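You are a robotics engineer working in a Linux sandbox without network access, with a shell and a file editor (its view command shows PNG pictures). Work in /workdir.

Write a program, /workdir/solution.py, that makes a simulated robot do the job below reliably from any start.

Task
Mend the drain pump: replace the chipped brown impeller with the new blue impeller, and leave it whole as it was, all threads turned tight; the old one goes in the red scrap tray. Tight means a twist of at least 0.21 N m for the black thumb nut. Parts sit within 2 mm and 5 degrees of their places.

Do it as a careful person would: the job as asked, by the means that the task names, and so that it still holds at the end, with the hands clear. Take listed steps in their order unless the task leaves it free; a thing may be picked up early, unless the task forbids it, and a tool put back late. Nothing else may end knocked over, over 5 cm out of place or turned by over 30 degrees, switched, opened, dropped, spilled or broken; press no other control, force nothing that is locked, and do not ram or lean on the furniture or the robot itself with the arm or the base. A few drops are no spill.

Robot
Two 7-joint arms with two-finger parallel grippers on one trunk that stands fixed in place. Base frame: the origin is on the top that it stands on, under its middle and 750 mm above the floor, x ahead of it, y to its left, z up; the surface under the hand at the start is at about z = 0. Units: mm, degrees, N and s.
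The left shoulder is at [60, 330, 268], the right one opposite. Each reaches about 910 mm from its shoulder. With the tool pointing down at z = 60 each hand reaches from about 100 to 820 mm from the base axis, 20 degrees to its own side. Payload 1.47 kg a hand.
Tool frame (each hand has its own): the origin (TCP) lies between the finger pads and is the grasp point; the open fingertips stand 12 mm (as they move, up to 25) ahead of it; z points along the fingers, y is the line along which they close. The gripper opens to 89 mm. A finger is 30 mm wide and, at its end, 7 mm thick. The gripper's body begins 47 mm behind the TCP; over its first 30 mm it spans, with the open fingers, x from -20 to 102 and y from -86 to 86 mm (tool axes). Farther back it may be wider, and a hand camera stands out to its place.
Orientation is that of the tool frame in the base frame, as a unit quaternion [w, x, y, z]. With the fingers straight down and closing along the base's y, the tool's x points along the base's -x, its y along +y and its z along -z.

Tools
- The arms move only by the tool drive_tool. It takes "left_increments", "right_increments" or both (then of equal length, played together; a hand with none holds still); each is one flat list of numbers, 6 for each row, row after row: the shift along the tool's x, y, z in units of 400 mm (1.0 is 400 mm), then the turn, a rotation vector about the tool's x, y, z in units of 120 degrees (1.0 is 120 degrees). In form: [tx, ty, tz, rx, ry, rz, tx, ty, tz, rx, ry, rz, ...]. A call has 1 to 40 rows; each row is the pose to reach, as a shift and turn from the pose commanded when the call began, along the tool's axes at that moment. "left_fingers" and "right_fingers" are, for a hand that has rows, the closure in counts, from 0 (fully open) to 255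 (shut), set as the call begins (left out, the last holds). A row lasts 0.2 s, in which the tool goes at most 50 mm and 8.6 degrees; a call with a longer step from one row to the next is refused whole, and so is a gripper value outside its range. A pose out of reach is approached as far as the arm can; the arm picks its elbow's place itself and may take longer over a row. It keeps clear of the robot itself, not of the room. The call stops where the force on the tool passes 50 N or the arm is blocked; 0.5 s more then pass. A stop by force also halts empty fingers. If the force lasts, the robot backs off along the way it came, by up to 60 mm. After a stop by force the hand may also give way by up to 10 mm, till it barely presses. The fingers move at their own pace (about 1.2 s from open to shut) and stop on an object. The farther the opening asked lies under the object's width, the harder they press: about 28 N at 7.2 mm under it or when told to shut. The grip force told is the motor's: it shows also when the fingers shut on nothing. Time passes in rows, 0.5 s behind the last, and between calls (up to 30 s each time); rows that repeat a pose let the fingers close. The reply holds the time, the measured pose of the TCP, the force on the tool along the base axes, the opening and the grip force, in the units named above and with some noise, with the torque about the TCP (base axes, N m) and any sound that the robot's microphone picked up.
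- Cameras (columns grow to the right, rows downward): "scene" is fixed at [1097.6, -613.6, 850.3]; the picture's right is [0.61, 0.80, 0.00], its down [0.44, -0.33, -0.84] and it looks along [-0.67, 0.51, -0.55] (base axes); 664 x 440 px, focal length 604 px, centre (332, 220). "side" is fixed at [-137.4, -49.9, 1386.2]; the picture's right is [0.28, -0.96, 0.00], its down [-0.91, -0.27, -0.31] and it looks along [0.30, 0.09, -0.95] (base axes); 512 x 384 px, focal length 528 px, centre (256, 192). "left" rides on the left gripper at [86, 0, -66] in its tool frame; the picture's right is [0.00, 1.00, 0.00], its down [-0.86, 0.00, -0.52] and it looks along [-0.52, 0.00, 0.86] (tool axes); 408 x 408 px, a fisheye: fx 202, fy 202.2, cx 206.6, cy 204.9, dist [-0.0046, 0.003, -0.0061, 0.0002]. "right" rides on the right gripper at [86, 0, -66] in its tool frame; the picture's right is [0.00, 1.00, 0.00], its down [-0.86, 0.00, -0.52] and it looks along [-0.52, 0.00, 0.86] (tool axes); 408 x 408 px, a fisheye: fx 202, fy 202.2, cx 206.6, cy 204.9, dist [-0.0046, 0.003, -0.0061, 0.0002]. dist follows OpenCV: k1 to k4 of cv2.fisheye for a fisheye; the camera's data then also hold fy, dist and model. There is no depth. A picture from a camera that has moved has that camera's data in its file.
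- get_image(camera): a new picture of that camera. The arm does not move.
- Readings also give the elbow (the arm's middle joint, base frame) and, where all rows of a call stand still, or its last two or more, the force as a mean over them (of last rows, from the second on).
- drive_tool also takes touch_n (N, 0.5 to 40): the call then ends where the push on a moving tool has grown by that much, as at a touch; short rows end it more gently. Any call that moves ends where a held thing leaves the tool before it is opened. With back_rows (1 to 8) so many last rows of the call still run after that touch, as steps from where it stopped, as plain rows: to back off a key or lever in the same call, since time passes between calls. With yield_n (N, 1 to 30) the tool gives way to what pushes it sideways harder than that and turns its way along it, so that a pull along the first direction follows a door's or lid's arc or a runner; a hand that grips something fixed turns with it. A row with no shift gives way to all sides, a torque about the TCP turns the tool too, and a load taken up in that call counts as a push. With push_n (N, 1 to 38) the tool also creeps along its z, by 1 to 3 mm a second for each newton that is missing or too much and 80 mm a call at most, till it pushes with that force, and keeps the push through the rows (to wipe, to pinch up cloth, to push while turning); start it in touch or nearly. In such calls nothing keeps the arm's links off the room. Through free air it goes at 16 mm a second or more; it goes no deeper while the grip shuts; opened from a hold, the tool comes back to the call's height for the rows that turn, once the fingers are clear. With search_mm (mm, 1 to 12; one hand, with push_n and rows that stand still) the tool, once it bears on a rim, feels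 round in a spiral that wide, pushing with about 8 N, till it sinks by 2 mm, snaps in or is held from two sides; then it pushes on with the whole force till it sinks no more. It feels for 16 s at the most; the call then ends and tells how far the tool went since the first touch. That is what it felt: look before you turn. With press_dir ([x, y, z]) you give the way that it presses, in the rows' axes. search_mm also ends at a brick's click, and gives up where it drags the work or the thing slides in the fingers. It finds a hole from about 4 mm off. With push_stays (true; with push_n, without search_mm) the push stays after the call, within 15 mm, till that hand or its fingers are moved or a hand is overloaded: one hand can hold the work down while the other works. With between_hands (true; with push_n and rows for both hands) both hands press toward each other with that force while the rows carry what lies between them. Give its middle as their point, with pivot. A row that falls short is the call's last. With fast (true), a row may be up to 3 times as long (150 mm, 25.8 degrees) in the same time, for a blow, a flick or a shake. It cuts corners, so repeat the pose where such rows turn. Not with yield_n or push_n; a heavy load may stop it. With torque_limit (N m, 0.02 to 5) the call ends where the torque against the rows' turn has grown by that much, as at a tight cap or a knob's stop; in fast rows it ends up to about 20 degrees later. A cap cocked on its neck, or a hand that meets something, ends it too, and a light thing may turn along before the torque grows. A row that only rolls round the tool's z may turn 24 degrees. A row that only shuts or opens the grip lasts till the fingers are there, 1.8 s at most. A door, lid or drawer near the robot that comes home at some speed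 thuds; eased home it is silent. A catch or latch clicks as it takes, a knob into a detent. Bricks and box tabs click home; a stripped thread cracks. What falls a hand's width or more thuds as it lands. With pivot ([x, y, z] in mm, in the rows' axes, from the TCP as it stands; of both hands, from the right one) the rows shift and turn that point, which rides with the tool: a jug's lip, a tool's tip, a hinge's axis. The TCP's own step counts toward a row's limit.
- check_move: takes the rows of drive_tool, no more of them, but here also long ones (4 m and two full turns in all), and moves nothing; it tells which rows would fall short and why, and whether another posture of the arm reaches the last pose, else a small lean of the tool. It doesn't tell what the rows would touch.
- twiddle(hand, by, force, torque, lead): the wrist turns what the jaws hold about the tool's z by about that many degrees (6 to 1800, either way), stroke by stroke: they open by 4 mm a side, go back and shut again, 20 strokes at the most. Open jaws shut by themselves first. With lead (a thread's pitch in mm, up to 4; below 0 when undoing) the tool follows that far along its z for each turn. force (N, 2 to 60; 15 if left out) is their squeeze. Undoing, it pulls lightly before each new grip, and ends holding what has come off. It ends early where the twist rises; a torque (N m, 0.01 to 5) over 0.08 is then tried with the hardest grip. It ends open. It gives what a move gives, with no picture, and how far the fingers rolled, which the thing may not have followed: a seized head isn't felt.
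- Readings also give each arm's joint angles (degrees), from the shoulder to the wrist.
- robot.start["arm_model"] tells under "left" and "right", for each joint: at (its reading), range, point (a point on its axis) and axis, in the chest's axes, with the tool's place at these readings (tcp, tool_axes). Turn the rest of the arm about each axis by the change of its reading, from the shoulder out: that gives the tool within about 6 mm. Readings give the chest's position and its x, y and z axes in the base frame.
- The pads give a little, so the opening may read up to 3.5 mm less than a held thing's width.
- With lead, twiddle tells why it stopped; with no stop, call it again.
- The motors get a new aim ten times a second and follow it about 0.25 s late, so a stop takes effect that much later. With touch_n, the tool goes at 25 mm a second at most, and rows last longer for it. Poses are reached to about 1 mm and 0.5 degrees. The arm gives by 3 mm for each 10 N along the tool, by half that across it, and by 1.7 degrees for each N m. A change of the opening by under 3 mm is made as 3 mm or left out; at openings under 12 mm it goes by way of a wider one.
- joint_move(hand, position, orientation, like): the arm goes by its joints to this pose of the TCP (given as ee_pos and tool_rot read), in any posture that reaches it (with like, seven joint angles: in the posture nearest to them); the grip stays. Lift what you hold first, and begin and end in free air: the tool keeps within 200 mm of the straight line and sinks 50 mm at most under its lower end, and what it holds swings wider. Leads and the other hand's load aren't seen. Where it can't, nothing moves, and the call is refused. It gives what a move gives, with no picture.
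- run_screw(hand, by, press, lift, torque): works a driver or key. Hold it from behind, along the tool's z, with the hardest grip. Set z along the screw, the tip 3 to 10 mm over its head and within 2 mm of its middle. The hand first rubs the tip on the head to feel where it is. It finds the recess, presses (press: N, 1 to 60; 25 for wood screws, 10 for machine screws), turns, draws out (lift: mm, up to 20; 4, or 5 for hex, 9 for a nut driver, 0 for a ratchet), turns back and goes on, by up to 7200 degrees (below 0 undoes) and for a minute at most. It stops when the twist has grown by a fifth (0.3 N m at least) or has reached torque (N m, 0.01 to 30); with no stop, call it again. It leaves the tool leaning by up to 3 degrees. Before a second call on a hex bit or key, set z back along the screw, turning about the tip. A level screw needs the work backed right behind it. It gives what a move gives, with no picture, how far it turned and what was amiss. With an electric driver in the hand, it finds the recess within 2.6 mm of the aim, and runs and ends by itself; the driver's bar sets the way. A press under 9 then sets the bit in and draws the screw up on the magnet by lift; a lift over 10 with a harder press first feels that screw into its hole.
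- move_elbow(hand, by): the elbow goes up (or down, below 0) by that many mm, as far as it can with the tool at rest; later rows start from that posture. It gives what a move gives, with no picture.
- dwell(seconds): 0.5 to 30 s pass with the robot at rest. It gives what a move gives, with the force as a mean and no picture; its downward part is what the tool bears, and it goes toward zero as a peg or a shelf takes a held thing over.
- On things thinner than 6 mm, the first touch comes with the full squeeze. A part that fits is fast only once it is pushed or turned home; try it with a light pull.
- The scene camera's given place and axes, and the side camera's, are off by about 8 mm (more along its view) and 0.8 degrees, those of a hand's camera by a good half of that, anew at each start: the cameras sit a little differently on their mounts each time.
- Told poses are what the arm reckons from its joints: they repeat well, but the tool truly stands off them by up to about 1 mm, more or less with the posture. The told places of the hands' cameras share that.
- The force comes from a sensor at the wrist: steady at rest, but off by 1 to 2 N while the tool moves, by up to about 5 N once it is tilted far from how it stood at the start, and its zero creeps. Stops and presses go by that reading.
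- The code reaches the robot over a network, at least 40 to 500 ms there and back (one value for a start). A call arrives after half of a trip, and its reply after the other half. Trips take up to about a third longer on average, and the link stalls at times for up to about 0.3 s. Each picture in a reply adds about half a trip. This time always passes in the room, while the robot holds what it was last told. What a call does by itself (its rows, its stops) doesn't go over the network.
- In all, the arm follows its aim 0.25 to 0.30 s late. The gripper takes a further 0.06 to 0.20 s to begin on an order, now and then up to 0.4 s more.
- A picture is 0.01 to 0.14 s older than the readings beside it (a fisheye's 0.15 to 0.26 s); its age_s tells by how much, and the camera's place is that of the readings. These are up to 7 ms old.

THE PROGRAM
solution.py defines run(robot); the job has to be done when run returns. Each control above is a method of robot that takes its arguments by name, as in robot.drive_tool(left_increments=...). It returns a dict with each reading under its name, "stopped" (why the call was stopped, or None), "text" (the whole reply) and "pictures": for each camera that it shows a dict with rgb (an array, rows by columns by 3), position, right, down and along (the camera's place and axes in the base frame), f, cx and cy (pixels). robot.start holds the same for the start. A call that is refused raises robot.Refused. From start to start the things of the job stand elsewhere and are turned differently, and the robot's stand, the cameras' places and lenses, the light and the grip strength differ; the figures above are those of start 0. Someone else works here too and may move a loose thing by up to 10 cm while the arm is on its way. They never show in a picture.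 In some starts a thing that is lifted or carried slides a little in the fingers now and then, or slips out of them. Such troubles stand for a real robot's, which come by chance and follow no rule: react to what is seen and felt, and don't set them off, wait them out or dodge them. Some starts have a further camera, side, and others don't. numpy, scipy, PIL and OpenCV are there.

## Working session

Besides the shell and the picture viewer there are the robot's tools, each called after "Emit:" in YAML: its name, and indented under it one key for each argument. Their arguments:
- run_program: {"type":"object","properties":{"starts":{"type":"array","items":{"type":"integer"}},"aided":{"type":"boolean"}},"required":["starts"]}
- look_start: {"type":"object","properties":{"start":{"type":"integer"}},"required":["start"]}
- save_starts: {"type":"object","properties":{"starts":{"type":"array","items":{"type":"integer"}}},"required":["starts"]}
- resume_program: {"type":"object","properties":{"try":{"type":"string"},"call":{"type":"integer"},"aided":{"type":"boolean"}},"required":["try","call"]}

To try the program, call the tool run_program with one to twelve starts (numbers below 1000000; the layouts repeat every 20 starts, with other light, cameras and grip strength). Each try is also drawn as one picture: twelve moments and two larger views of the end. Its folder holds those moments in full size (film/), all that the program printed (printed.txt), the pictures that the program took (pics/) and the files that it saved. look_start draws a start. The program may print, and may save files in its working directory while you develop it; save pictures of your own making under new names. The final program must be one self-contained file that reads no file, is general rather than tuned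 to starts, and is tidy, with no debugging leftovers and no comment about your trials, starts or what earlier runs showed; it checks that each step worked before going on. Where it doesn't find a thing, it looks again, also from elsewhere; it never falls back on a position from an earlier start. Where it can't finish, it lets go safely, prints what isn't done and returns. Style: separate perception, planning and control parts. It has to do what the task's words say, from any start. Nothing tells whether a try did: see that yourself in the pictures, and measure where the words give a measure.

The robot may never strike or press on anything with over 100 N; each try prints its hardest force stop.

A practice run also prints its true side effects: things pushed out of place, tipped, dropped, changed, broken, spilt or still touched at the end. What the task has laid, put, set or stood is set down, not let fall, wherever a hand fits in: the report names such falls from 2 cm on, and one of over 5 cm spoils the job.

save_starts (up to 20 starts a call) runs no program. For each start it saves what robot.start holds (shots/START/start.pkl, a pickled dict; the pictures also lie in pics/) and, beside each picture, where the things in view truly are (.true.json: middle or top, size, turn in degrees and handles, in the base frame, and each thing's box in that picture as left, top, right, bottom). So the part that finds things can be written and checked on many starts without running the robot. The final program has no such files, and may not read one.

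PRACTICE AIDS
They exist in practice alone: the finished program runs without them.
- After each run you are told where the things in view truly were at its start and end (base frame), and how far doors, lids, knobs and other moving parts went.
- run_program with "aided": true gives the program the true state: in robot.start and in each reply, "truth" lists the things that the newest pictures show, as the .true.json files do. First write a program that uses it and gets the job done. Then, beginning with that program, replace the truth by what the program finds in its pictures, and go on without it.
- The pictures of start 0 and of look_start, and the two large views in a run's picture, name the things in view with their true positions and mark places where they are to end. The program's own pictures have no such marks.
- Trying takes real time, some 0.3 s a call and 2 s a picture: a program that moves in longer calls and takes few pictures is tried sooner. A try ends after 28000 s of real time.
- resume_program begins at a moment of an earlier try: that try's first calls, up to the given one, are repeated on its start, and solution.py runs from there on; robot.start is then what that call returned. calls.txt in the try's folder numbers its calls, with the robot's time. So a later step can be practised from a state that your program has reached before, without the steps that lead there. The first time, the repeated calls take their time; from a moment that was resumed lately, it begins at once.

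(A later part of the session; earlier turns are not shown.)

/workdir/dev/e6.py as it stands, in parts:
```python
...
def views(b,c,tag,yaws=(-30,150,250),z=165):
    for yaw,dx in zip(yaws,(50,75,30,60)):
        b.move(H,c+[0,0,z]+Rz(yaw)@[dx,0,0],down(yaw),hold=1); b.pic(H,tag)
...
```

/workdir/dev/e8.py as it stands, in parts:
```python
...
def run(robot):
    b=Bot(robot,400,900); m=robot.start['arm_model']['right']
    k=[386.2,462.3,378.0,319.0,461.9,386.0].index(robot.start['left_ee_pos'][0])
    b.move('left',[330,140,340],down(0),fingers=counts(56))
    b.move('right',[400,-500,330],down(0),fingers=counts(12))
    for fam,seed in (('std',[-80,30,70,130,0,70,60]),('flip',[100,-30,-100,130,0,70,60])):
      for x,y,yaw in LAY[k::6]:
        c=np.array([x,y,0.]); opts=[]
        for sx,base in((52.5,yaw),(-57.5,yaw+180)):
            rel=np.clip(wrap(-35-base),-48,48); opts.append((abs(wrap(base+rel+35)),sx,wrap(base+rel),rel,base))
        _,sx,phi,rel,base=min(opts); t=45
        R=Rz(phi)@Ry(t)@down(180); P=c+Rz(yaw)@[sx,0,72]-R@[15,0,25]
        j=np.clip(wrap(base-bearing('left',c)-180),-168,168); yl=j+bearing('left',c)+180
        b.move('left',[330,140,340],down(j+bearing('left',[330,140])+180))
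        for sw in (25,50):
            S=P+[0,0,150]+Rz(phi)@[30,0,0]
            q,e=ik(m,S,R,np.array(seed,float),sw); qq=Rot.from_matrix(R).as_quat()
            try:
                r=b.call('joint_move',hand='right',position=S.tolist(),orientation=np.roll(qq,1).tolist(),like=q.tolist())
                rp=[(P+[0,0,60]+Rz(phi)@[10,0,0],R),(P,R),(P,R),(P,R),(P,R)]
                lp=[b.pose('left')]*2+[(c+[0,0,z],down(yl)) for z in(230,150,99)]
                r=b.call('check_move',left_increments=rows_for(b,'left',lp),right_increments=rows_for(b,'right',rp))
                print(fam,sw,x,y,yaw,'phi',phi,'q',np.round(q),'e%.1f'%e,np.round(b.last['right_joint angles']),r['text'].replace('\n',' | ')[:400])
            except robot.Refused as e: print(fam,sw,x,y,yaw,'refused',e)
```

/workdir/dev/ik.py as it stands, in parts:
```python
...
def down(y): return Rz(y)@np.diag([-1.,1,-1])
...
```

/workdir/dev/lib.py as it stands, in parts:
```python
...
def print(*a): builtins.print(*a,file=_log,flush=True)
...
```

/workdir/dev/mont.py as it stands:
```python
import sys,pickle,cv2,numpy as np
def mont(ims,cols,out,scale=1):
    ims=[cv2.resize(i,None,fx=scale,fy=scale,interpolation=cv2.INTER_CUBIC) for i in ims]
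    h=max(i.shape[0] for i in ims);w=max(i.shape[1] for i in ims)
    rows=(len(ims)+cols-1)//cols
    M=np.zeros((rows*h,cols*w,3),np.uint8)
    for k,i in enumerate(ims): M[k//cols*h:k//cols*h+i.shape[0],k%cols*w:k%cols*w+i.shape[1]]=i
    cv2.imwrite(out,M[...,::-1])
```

View /workdir/v/m.png

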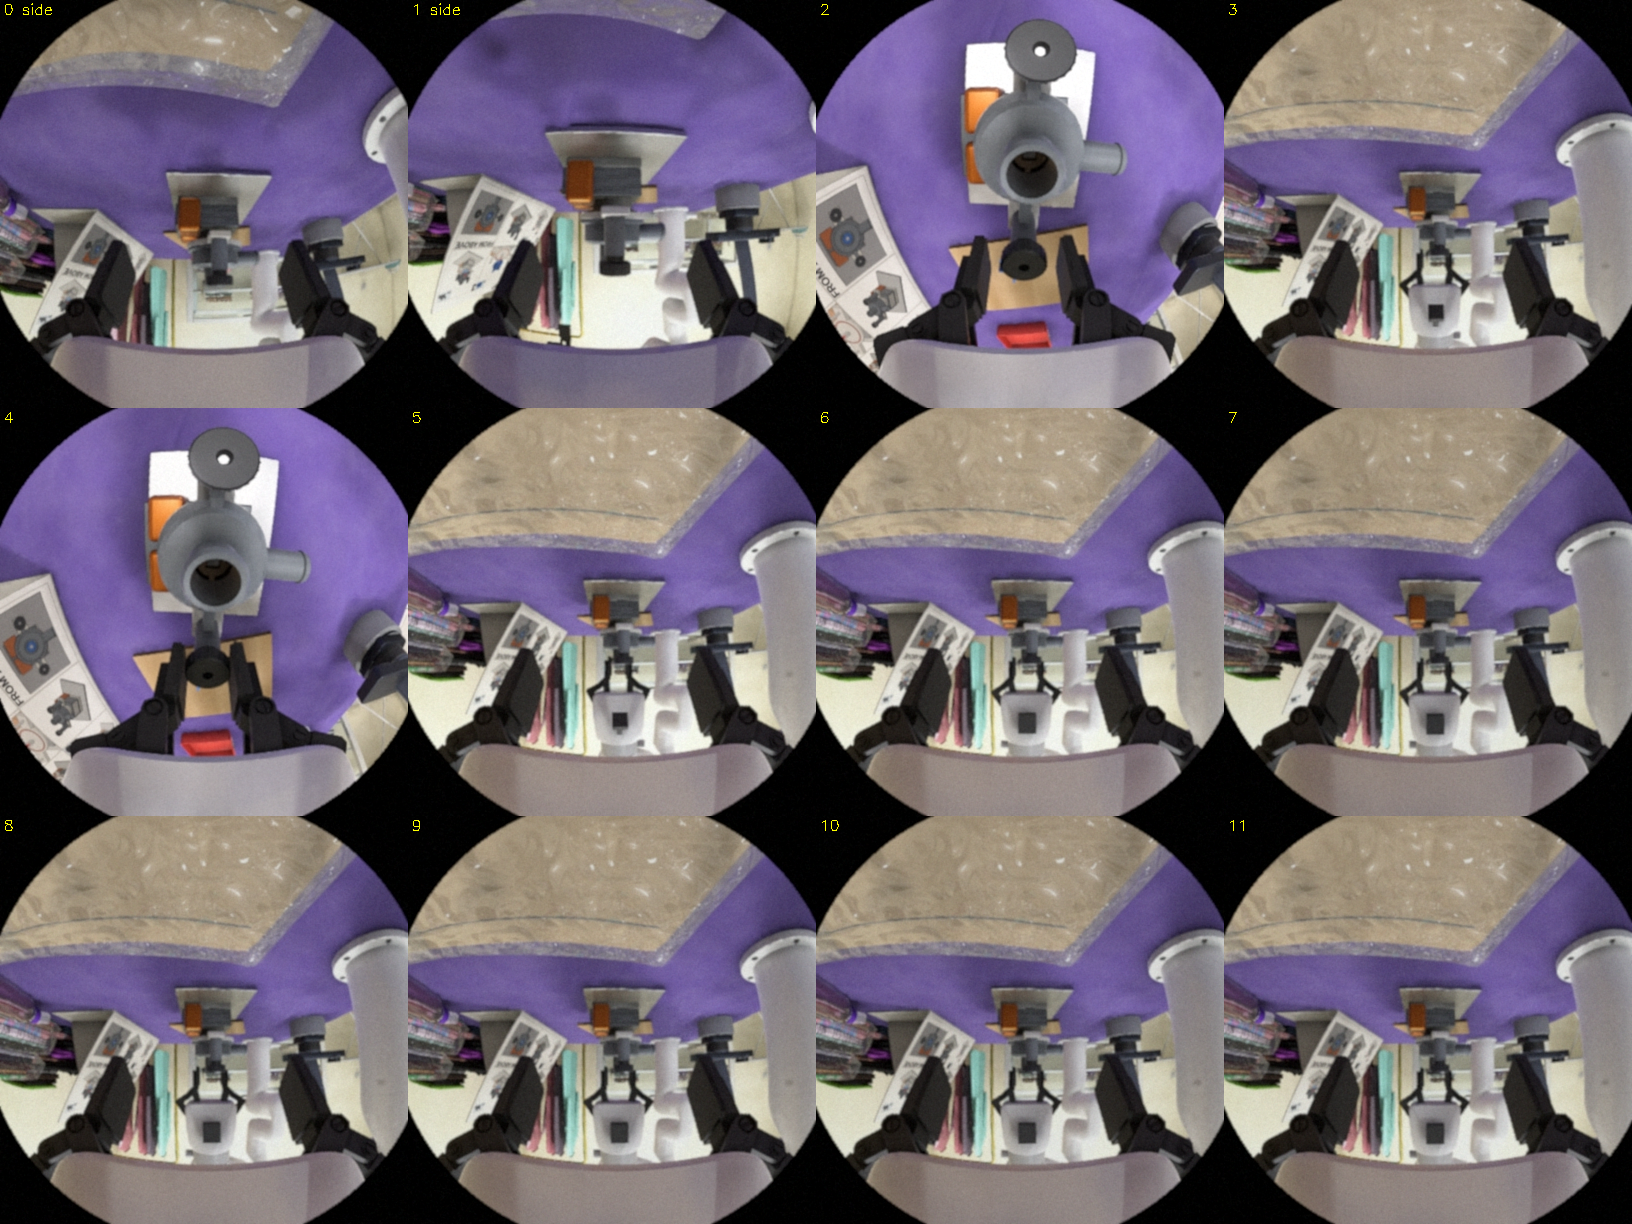

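```bash
mkdir -p /workdir/src; cd /workdir/src; cat > a_geometry.py <<'E'
"""Mend the drain pump: exchange its impeller and close it up again.

The left hand does the work and its camera does the seeing; the right hand holds
the pump down while the old impeller is pulled. Units: mm, degrees, N, s. Poses
are 4 x 4 matrices in the base frame unless their name says otherwise.
"""
from dataclasses import dataclass

import cv2
import numpy as np
from scipy.spatial.transform import Rotation

# =============================================================================
# Geometry
# =============================================================================


def shift(x=0.0, y=0.0, z=0.0):
    pose = np.eye(4)
    pose[:3, 3] = x, y, z
    return pose


def turn(x=0.0, y=0.0, z=0.0):
    """A rotation, given as a rotation vector in degrees."""
    pose = np.eye(4)
    pose[:3, :3] = cv2.Rodrigues(np.radians([x, y, z]))[0]
    return pose


def standing(x, y, z, yaw=0.0):
    return shift(x, y, z) @ turn(z=yaw)


def pointing_down(x, y, z, yaw):
    """A tool pose with the fingers down; its camera lies toward yaw + 180."""
    return standing(x, y, z, yaw) @ turn(y=180)


def inverse(pose):
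    result = np.eye(4)
    result[:3, :3] = pose[:3, :3].T
    result[:3, 3] = -pose[:3, :3].T @ pose[:3, 3]
    return result


def apply(pose, points):
    return np.asarray(points, float) @ pose[:3, :3].T + pose[:3, 3]


def rotation_vector(pose):
    return Rotation.from_matrix(pose[:3, :3]).as_rotvec(degrees=True)


def unit(vectors):
    return vectors / np.maximum(np.linalg.norm(vectors, axis=-1, keepdims=True), 1e-9)


def wrap(angle, period=360.0):
    return (angle + period / 2) % period - period / 2


def azimuth(vector):
    return np.degrees(np.arctan2(vector[1], vector[0]))


def yaw_of(pose):
    """Heading of an upright part, or of a tool that points down."""
    return azimuth(pose[:3, 1]) - 90


def tilt_of(pose):
    return np.degrees(np.arccos(np.clip(pose[2, 2], -1, 1)))


def apart(a, b):
    """Horizontal distance between two poses."""
    return np.linalg.norm(a[:2, 3] - b[:2, 3])


E
cat > b_models.py <<'E'
# =============================================================================
# Perception: models of the things
# =============================================================================

EDGE_SPACING = 2.0
X, Y, Z = np.eye(3)


def _line(start, end, face, other_face, spacing):
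    """Edge samples, as rows of: point, tangent and the normals of the two faces."""
    length = np.linalg.norm(end - start)
    count = max(2, int(length / spacing))
    edges = np.empty((count, 4, 3))
    edges[:, 0] = start + (np.arange(count)[:, None] + 0.5) / count * (end - start)
    edges[:, 1:] = (end - start) / length, face, other_face
    return edges


def _circle(radius, z, face, side, spacing):
    count = max(14, int(2 * np.pi * radius / spacing))
    angle = np.arange(count) * 2 * np.pi / count
    radial = np.c_[np.cos(angle), np.sin(angle), np.zeros(count)]
    edges = np.empty((count, 4, 3))
    edges[:, 0] = radius * radial + z * Z
    edges[:, 1] = np.cross(Z, radial)
    edges[:, 2] = face
    edges[:, 3] = radial if side else face
    return edges


def _slab(origin, rays, low, high):
    """Where rays enter and leave the space between two parallel planes."""
    rays = np.where(np.abs(rays) < 1e-9, 1e-9, rays)
    a, b = (low - origin) / rays, (high - origin) / rays
    return np.minimum(a, b), np.maximum(a, b)


class Box:
    def __init__(self, xs, ys, zs, edges=True, spacing=EDGE_SPACING):
        self.bounds = np.sort(np.array([xs, ys, zs], float), axis=1)
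        lines = [np.empty((0, 4, 3))]
        for along in range(3 if edges else 0):
            u, v = (along + 1) % 3, (along + 2) % 3
            for i in (0, 1):
                for j in (0, 1):
                    ends = np.empty((2, 3))
                    ends[:, along] = self.bounds[along]
                    ends[:, u], ends[:, v] = self.bounds[u, i], self.bounds[v, j]
                    lines.append(_line(*ends, np.eye(3)[u] * (2 * i - 1),
                                       np.eye(3)[v] * (2 * j - 1), spacing))
        self.fixed_edges = np.concatenate(lines)

    def edges(self, eye):
        return self.fixed_edges

    def span(self, origin, rays):
        near, far = _slab(origin, rays, self.bounds[:, 0], self.bounds[:, 1])
        return near.max(axis=1), far.min(axis=1)


class Cylinder:
    """A cylinder along z; hole is the radius of a bore that shows in its ends."""

    def __init__(self, radius, zs, hole=0.0, edges=True, spacing=EDGE_SPACING):
        self.radius, self.zs, self.spacing, self.has_edges = radius, zs, spacing, edges
        rims = [np.empty((0, 4, 3))]
        for z, face in zip(zs, (-Z, Z)):
            if edges:
                rims.append(_circle(radius, z, face, True, spacing))
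            if hole:
                rims.append(_circle(hole, z, face, False, spacing))
        self.fixed_edges = np.concatenate(rims)

    def edges(self, eye):
        distance = np.hypot(eye[0], eye[1])
        lines = [self.fixed_edges]
        if self.has_edges and distance > 1.5 * self.radius:
            for sign in (-1, 1):
                angle = np.arctan2(eye[1], eye[0]) + sign * np.arccos(self.radius / distance)
                rim = self.radius * np.array([np.cos(angle), np.sin(angle), 0])
                facing = unit(eye - rim)
                lines.append(_line(rim + self.zs[0] * Z, rim + self.zs[1] * Z,
                                   facing, -facing, 1.5 * self.spacing))
        return np.concatenate(lines)

    def span(self, origin, rays):
        near, far = _slab(origin[2], rays[:, 2], *self.zs)
        a = np.maximum((rays[:, :2] ** 2).sum(axis=1), 1e-12)
        b = rays[:, :2] @ origin[:2]
        disc = b * b - a * (origin[:2] @ origin[:2] - self.radius ** 2)
        root = np.sqrt(np.maximum(disc, 0))
        return (np.where(disc > 0, np.maximum(near, (-b - root) / a), np.inf),
                np.minimum(far, (-b + root) / a))


class Mark:
    """Lines drawn on a flat face: they show, but hide nothing."""

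    def __init__(self, edges):
        self.fixed_edges = edges

    @classmethod
    def circle(cls, radius, z):
        return cls(_circle(radius, z, Z, False, EDGE_SPACING))

    @classmethod
    def square(cls, half, z, face):
        corners = [np.array([half * i, half * j, z])
                   for i, j in ((1, 1), (-1, 1), (-1, -1), (1, -1))]
        return cls(np.concatenate([_line(corners[i - 1], corners[i], face, face, 1.2)
                                   for i in range(4)]))

    def edges(self, eye):
        return self.fixed_edges

    def span(self, origin, rays):
        return np.full(len(rays), np.inf), np.zeros(len(rays))


class Shape:
    """A set of solids, each with its pose in the shape's frame."""

    def __init__(self, *solids):
        self.solids = [s if isinstance(s, tuple) else (s, np.eye(4)) for s in solids]

    def plus(self, other, pose):
        return Shape(*self.solids, *[(solid, pose @ at) for solid, at in other.solids])

    def hides(self, eye, points, slack=0.8):
        """Which points lie behind a solid, or inside one, as seen from the eye."""
        distance = np.linalg.norm(points - eye, axis=1)
        rays = (points - eye) / distance[:, None]
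        hidden = np.zeros(len(points), bool)
        for solid, at in self.solids:
            near, far = solid.span(apply(inverse(at), eye), rays @ at[:3, :3])
            hidden |= (near < distance - slack) & (far > near + 0.3) & (far > 0)
        return hidden

    def visible_edges(self, eye):
        """Points and tangents of the edges that show clearly from the eye."""
        parts = []
        for solid, at in self.solids:
            edges = solid.edges(apply(inverse(at), eye)) @ at[:3, :3].T
            edges[:, 0] += at[:3, 3]
            parts.append(edges)
        edges = np.concatenate(parts)
        facing = np.einsum("nij,nj->ni", edges[:, 2:], unit(eye - edges[:, 0]))
        outline = (facing.max(axis=1) > 0) & (facing.min(axis=1) <= 0)
        crease = facing.min(axis=1) > 0.3
        edges = edges[outline | crease]
        edges = edges[~self.hides(eye, edges[:, 0])]
        return edges[:, 0], edges[:, 1]


DECK_Z, SLEEVE_Z, STUD_Z = 72.0, 106.0, 118.0
STUD_XS = (52.5, -57.5)
COIL_MIDDLE = np.array([0.0, 38.0, 52.0])

PUMP = Shape(
    Box((-85, 85), (-60, 60), (0, 4), spacing=5),
    Box((-38, 38), (-27, 50), (14, 46), edges=False),
    Box((-39, 39), (19, 55), (10, 53), edges=False),
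    Box((-66, 62), (-11, 11), (66, DECK_Z), edges=False),
    Cylinder(35, (66, DECK_Z)),
    Mark.circle(28, DECK_Z + 0.3),
    Mark.circle(31, DECK_Z + 0.3),
    Box((-4, 4), (-4, 4), (DECK_Z, 86.5), edges=False),
    *[(Cylinder(2.5, (DECK_Z, STUD_Z)), shift(x)) for x in STUD_XS])

COVER = Shape(
    Cylinder(32, (0, 5)),
    Cylinder(30, (5, 25)),
    Cylinder(14.5, (25, 52), hole=11.0),
    (Cylinder(9, (28, 58)), shift(z=14) @ turn(x=90)),
    Box((-57, 52), (-3, 3), (0, 24), edges=False),
    *[(Cylinder(9, (0, 34), hole=3.3), shift(x)) for x in STUD_XS])

NUT = Shape(Cylinder(14, (6, 17), hole=2.8, spacing=1.2), Cylinder(7, (0, 6), spacing=1.2))

IMPELLER = Shape(
    Cylinder(23, (0, 3), spacing=1.5),
    Cylinder(8.5, (3, 19), spacing=1.5),
    Mark.square(4.2, 19, Z),
    Mark.square(4.2, 0, -Z),
    *[(Box((8, 23), (-1.2, 1.2), (3, 19)), turn(z=yaw)) for yaw in (0, 90, 180, 270)])

TRAY = Shape(*[Box(xs, ys, (0, 30), spacing=5) for xs, ys in (
    ((-65, 65), (52, 55)), ((-65, 65), (-55, -52)), ((62, 65), (-55, 55)), ((-65, -62), (-55, 55)))])

BOARD_Z = 8.0
BOARD = Shape(Box((-85, 85), (-95, 95), (0, BOARD_Z), spacing=5))


def fingertip_reach(opening):
    """How far the fingertips stand ahead of the TCP."""
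    return np.sqrt(55 ** 2 - (opening / 2 - 8.9) ** 2) - 30


def fingers_shape(opening):
    """The fingers and their links in the tool frame, a little oversize."""
    tip, pad = fingertip_reach(opening), opening / 2
    return Shape(*[Box(xs, side * np.array(ys), zs, edges=False) for side in (-1, 1)
                   for xs, ys, zs in (((-16, 16), (pad - 1.2, pad + 9), (tip - 60, tip + 1.5)),
                                      ((-17, 17), (pad, pad + 17), (tip - 60, tip - 14)),
                                      ((-22, 22), (pad, pad + 50), (tip - 80, tip - 33)))])


E
cat > c_fit.py <<'E'
# =============================================================================
# Perception: pictures, and fitting models to their edges
# =============================================================================

PICTURE_RADIUS = 216
GRIPPER_BODY_ROW = 308
EDGE_CONTRAST = 2.5
MOUNT_SIGMA = np.array([5.0, 5.0, 6.0, 0.7, 0.7, 0.7, 0.01])


class View:
    """One picture of the hand camera.

    `mount` corrects the told camera: shift and turn in its own axes, and the
    relative change of its focal length. All views share the one array.
    """

    def __init__(self, picture, tool, opening, mount):
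        self.rgb = np.ascontiguousarray(picture["rgb"])
        self.tool, self.mount = tool, mount
        self.fingers = fingers_shape(opening)
        self.told = shift(*picture["position"])
        self.told[:3, :3] = Rotation.from_matrix(np.column_stack(
            [picture["right"], picture["down"], picture["along"]])).as_matrix()
        self.focal = np.array([picture["f"], picture.get("fy", picture["f"])])
        self.centre = np.array([picture["cx"], picture["cy"]])
        self.distortion = np.asarray(picture["dist"], float)
        self.smooth = cv2.GaussianBlur(self.rgb.astype(np.float32), (0, 0), 0.6)
        self._edge_maps = None

    def camera(self, mount=None):
        mount = self.mount if mount is None else mount
        return self.told @ shift(*mount[:3]) @ turn(*mount[3:6])

    def project(self, points, mount=None):
        mount = self.mount if mount is None else mount
        local = apply(inverse(self.camera(mount)), points)
        radius = np.maximum(np.hypot(local[..., 0], local[..., 1]), 1e-9)
        angle = np.arctan2(radius, local[..., 2])
        bent = angle * np.polyval(np.r_[self.distortion[::-1], 1], angle ** 2)
        return self.centre + local[..., :2] * (bent / radius)[..., None] * self.focal * (1 + mount[6])

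    def at_height(self, pixel, z):
        """The point at height z that a pixel shows."""
        offset = (np.asarray(pixel) - self.centre) / (self.focal * (1 + self.mount[6]))
        angle = bent = max(np.linalg.norm(offset), 1e-9)
        for _ in range(4):
            angle = bent / np.polyval(np.r_[self.distortion[::-1], 1], angle ** 2)
        camera = self.camera()
        ray = camera[:3, :3] @ np.r_[np.sin(angle) * offset / bent, np.cos(angle)]
        return camera[:3, 3] + ray * (z - camera[2, 3]) / min(ray[2], -0.05)

    def shows(self, points):
        """Which points lie in the picture and not behind the hand itself."""
        pixels = self.project(points)
        inside = ((np.linalg.norm(pixels - self.centre, axis=1) < PICTURE_RADIUS)
                  & (pixels > 4).all(axis=1) & (pixels[:, 0] < self.rgb.shape[1] - 5)
                  & (pixels[:, 1] < GRIPPER_BODY_ROW))
        to_tool = inverse(self.tool)
        eye = apply(to_tool, self.camera()[:3, 3])
        return inside & ~self.fingers.hides(eye, apply(to_tool, points))

    def model_edges(self, shape, pose):
        """A shape's visible edge points, with their pixels and their normals there."""
        points, tangents = shape.visible_edges(apply(inverse(pose), self.camera()[:3, 3]))
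        placed = apply(pose, points)
        pixels = self.project(placed)
        along = self.project(apply(pose, points + 0.2 * tangents)) - pixels
        distance = np.linalg.norm(placed - self.camera()[:3, 3], axis=1)
        end_on = np.linalg.norm(along, axis=1) < 0.2 * 0.3 * self.focal[0] / distance
        keep = self.shows(placed) & ~end_on
        return points[keep], pixels[keep], unit(along[keep, ::-1] * [1, -1])

    def nearest_edges(self, pixels, normals, reach):
        """Offsets along the normals to the picture's edges, and how clear these are."""
        steps = np.arange(-reach - 1, reach + 1.01, 0.5)
        grid = pixels[:, None] + steps[None, :, None] * normals[:, None]
        sideways = normals[:, None, ::-1] * [1, -1]
        profile = sum(cv2.remap(self.smooth, (grid + side * sideways).astype(np.float32), None,
                                cv2.INTER_LINEAR) for side in (-0.8, 0, 0.8)) / 3
        slope = np.linalg.norm(profile[:, 2:] - profile[:, :-2], axis=2)
        before, here, after = slope[:, :-2], slope[:, 1:-1], slope[:, 2:]
        steps = steps[2:-2]
        merit = np.sqrt(here) * np.exp(-(steps / reach) ** 2) * ((here >= before) & (here > after))
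        best = np.arange(len(pixels)), merit.argmax(axis=1)
        bend = np.minimum(before[best] - 2 * here[best] + after[best], -1e-6)
        offset = steps[best[1]] + np.clip(0.25 * (before[best] - after[best]) / bend, -0.25, 0.25)
        clarity = np.where(merit[best] > 0, here[best] ** 2 / (here[best] ** 2 + (2 * EDGE_CONTRAST) ** 2), 0)
        return offset, clarity

    def edge_maps(self):
        """Edge strength for each of 8 directions, spread by a pixel or two."""
        if self._edge_maps is None:
            dx, dy = (cv2.Sobel(self.smooth, cv2.CV_32F, *order, scale=1 / 8) for order in ((1, 0), (0, 1)))
            total = (dx ** 2 + dy ** 2).sum(axis=2)
            maps = []
            for angle in np.arange(8) * np.pi / 8:
                energy = ((dx * np.float32(np.cos(angle)) + dy * np.float32(np.sin(angle))) ** 2).sum(axis=2)
                strength = energy / (energy + (3 * EDGE_CONTRAST) ** 2) * (energy / (total + 1e-6)) ** 3
                maps.append(cv2.GaussianBlur(cv2.dilate(strength, np.ones((2, 2))), (0, 0), 1.0))
            self._edge_maps = np.stack(maps)
        return self._edge_maps


def slide(view, shape, pose, offsets):
    """Try a shape at each of many small offsets (base axes): best score and pose."""
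    points, pixels, normals = view.model_edges(shape, pose)
    if len(points) < 12:
        return 0.0, pose
    keep = slice(None, None, max(1, len(points) // 200))
    placed, pixels, normals = apply(pose, points[keep]), pixels[keep], normals[keep]
    flow = np.stack([view.project(placed + axis) - pixels for axis in np.eye(3)], axis=1)
    maps = view.edge_maps()
    moved = np.clip(np.rint(pixels + np.einsum("ok,nkd->ond", offsets, flow, optimize=True)),
                    0, maps.shape[1] - 1).astype(int)
    direction = np.rint(np.arctan2(normals[:, 1], normals[:, 0]) * 8 / np.pi).astype(int) % 8
    scores = maps[direction, moved[..., 1], moved[..., 0]].sum(axis=1) / (len(pixels) + 10)
    return scores.max(), shift(*offsets[scores.argmax()]) @ pose


def level_offsets(radius, step):
    line = np.arange(-radius, radius + step / 2, step)
    return np.array([(x, y, 0) for x in line for y in line if np.hypot(x, y) <= radius + step / 2])


def nudged(pose, change):
    """A pose shifted and turned about its own origin, along the base axes."""
    result = turn(*change[3:6]) @ pose
    result[:3, 3] = pose[:3, 3] + change[:3]
    return result


def solve(residuals, start, sigma, rounds=3):
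    """Robust Gauss-Newton with a prior around zero; a sigma of 0 holds a value."""
    value, free = start.copy(), np.flatnonzero(sigma)
    for _ in range(rounds):
        errors, weights, scale = residuals(value)
        steps = np.minimum(sigma[free] * 0.1, 0.02)
        jacobian = np.stack([(residuals(value + step * np.eye(len(value))[i])[0] - errors) / step
                             for i, step in zip(free, steps)], axis=1)
        weights = weights / (1 + (errors / scale) ** 2) ** 2
        normal = jacobian.T @ (jacobian * weights[:, None]) + np.diag(sigma[free] ** -2.0)
        value[free] -= np.linalg.solve(normal, jacobian.T @ (weights * errors) + value[free] / sigma[free] ** 2)
    return value


def fit(views, shape, pose, sigma, reaches=(4, 3, 2, 2), calibrate=False):
    """Refine a pose on the edges of the views; with calibrate, the camera's mount too.

    sigma tells how far each of x, y, z and the turns about them may be off.
    """
    mount = views[0].mount
    value = np.r_[np.zeros(6), mount]
    sigma = np.r_[sigma, MOUNT_SIGMA * calibrate]
    for reach in reaches:
        matches = []
        for view in views:
            points, pixels, normals = view.model_edges(shape, nudged(pose, value))
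            if len(points):
                offset, clarity = view.nearest_edges(pixels, normals, reach)
                matches.append((view, points, pixels + offset[:, None] * normals, normals, clarity))
        if not matches:
            break

        def residuals(trial):
            placed = nudged(pose, trial)
            errors = [((view.project(apply(placed, points), trial[6:]) - found) * normals).sum(axis=1)
                      for view, points, found, normals, _ in matches]
            return np.concatenate(errors), np.concatenate([match[4] for match in matches]), 0.6 * reach

        value = solve(residuals, value, sigma, rounds=2)
        mount[:] = value[6:]
    return nudged(pose, value)


def agreement(views, shape, pose):
    """The share of a shape's visible edges that the pictures bear out."""
    support, count = 0.0, 10.0
    for view in views:
        points, pixels, normals = view.model_edges(shape, pose)
        if len(points):
            offset, clarity = view.nearest_edges(pixels, normals, 2.5)
            support += (clarity * np.exp(-(offset / 1.2) ** 2)).sum()
            count += len(points)
    return support / count


E
cd ../dev; cat > P.py <<'E'
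import sys,glob,pickle,os
exec(''.join(open(f).read() for f in sorted(glob.glob('/workdir/src/[a-e]_*.py'))))
from mont import mont
np.set_printoptions(precision=2,suppress=True,linewidth=200)
def load(run): return [s for s in pickle.load(open(f'/workdir/runs/{run}/shots.pkl','rb')) if s['cam']=='left']
def toolpose(r,h='left'):
    T=shift(*r[h+'_ee_pos']); T[:3,:3]=Rotation.from_quat(np.roll(r[h+'_tool_rot'],-1)).as_matrix(); return T
def mkview(s,mount): return View(s['pic'],toolpose(s['read']),s['read']['left_opening'],mount)
def th(s,name): return [t for t in (s['truth'] or []) if name in t['name']]
def overlay(view,shape,pose,k=4,half=None,col=(0,255,0)):
    im=cv2.resize(view.rgb,None,fx=k,fy=k,interpolation=cv2.INTER_CUBIC)
    _,px,n=view.model_edges(shape,pose)
    for p in px: cv2.circle(im,tuple(np.rint((p+0.5)*k-0.5).astype(int).tolist()),1,col,-1)
    if half:
        c=((px.min(0)+px.max(0))/2) if len(px) else np.array([204,204]); c=np.clip(c,half,408-half).astype(int)
        im=im[(c[1]-half)*k:(c[1]+half)*k,(c[0]-half)*k:(c[0]+half)*k]
    return im
def whole(nuts=(0,1)):
    s=PUMP.plus(COVER,shift(z=DECK_Z))
    for i in nuts: s=s.plus(NUT,shift(STUD_XS[i],0,SLEEVE_Z))
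    return s
E
cat > t1.py <<'E'
from P import *
import time
for run in sys.argv[1:]:
    S=load(run); mount=np.zeros(7); sh=whole()
    V=[mkview(s,mount) for s in S if s['tag']=='pump']
    m=th(S[0],'motor')[0]; T0=standing(*m['centre'][:2],0,m['yaw'])
    t=time.time(); each=[]
    for v in V:
        sc,T=max((slide(v,sh,T0@turn(z=a),level_offsets(12,1.5)) for a in(-3,0,3)),key=lambda o:o[0])
        T=fit([v],sh,T,[5,5,6,1,1,3]); each.append(T); print('  %.2f'%sc,T[:3,3]-T0[:3,3],rotation_vector(T@inverse(T0)),'%.2f'%agreement([v],sh,T))
    pts=np.array([[x,y,z] for x in(-60,60) for y in(-40,40) for z in(0,120)],float)
    px=[v.project(apply(T,pts)) for v,T in zip(V,each)]
    def res(x):
        e=np.concatenate([(v.project(apply(nudged(T0,x),pts),x[6:])-p).ravel() for v,p in zip(V,px)]); return e,np.ones(len(e)),20
    x=solve(res,np.zeros(13),np.r_[20,20,0,0,0,10,MOUNT_SIGMA]); mount[:]=x[6:]; T=nudged(T0,x); print(' mount0',mount)
    T=fit(V,sh,T,[5,5,0,0,0,3],calibrate=True,reaches=(3,3,2,2,2))
    print(run,'mount',mount[:6],mount[6].round(4),'err',T[:3,3]-T0[:3,3],yaw_of(T)-m['yaw'],[round(agreement([v],sh,T),2) for v in V],'%.1fs'%(time.time()-t))
mont([overlay(v,sh,T,4,110) for v in V],2,'/workdir/v/m.png')
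E
python t1.py 009_start0 009_start4 009_start8 009_start14 009_start25 009_start22
```

```text
  0.63 [ 2.33 -3.44 -1.28] [-0.59  0.4   0.4 ] 0.54
  0.63 [-0.26  3.31  1.13] [ 0.23 -0.41  0.36] 0.53
  0.66 [-4.31  0.24 -1.4 ] [-0.14 -0.15  0.51] 0.51
  0.65 [-2.94 -3.93 -0.75] [-0.1  0.7  0.3] 0.53
 mount0 [-0.81 -3.13 -2.02 -0.06  0.33  0.25 -0.  ]
009_start0 mount [-0.77 -1.07 -7.94  0.67  0.33  0.28] 0.0302 err [-0.46 -0.13  0.  ] 0.4039254737855913 [np.float64(0.56), np.float64(0.53), np.float64(0.5), np.float64(0.56)] 0.6s
  0.61 [-6.17 -1.69  1.84] [ 0.1  -0.04  0.59] 0.55
  0.63 [ 7.03 -2.62  2.36] [ 0.39 -0.37  0.52] 0.58
  0.57 [5.1  5.07 1.87] [ 0.21 -0.05  0.19] 0.53
  0.64 [-3.72  5.59  1.72] [0.24 0.12 0.3 ] 0.54
 mount0 [4.94 2.7  3.74 0.03 0.03 0.27 0.  ]
009_start4 mount [4.81 4.02 1.42 0.69 0.19 0.16] 0.022 err [ 0.38 -0.19  0.  ] 0.4316984546540539 [np.float64(0.57), np.float64(0.59), np.float64(0.54), np.float64(0.57)] 0.6s
  0.62 [-2.41  2.27  0.49] [ 0.32 -0.68 -0.01] 0.54
  0.62 [-0.49 -2.65  1.01] [ 0.22  0.76 -0.16] 0.56
  0.61 [2.83 1.   1.1 ] [ 0.11  0.25 -0.42] 0.56
  0.65 [0.   3.96 1.73] [-0.12 -0.05 -0.18] 0.57
 mount0 [ 1.18  3.05  2.96  0.24 -0.12 -0.39 -0.  ]
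009_start8 mount [ 0.79  5.11 -0.58  1.15  0.11 -0.37] 0.0287 err [-0.33  0.34  0.  ] 0.1397271468127883 [np.float64(0.55), np.float64(0.59), np.float64(0.57), np.float64(0.59)] 0.6s
  0.59 [ 0.58 -0.09 -1.76] [-0.17 -0.11 -0.51] 0.56
  0.59 [-0.42  0.62 -0.35] [ 0.02  0.03 -0.26] 0.54
  0.56 [-1.45  0.5  -1.58] [-0.08 -0.08 -0.34] 0.53
  0.61 [-0.39 -0.12 -1.24] [-0.18  0.03 -0.26] 0.54
 mount0 [-0.04  0.02 -1.22 -0.01 -0.01  0.   -0.  ]
009_start14 mount [ 0.14  1.72 -5.41  0.47 -0.11  0.08] 0.0195 err [-0.32  0.56  0.  ] -0.4162615039741837 [np.float64(0.57), np.float64(0.53), np.float64(0.5), np.float64(0.54)] 0.6s
  0.64 [-7.07  3.7  -0.16] [-0.3   0.15  0.06] 0.52
  0.66 [ 1.84 -9.56  0.11] [-0.47 -0.2   0.16] 0.50
  0.64 [ 8.8  -1.17 -0.27] [-0.01 -0.25 -0.05] 0.50
  0.65 [2.34 8.58 0.03] [0.4  0.12 0.08] 0.52
 mount0 [-0.36  6.74  3.83 -0.23  0.16  0.02  0.  ]
009_start25 mount [-0.51  8.6  -0.49  0.46  0.2   0.26] 0.0317 err [ 0.09 -0.44  0.  ] 0.07992065819168204 [np.float64(0.55), np.float64(0.56), np.float64(0.54), np.float64(0.56)] 0.6s
  0.49 [-3.36 -2.6  -4.42] [-0.47 -0.11 -0.02] 0.58
  0.52 [ 2.72 -0.79 -4.1 ] [0.14 0.05 0.19] 0.61
  0.49 [ 0.42  2.44 -4.3 ] [ 0.29  0.35 -0.09] 0.51
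  0.50 [-3.    1.6  -4.35] [-0.22  0.21  0.04] 0.57
 mount0 [ 2.68  3.97 -2.49  0.22 -0.12  0.51 -0.  ]
009_start22 mount [ 3.17  5.38 -6.01  0.56 -0.33  0.66] 0.015 err [-0.64 -0.17  0.  ] -0.6447485906342294 [np.float64(0.57), np.float64(0.6), np.float64(0.53), np.float64(0.58)] 0.5s
```

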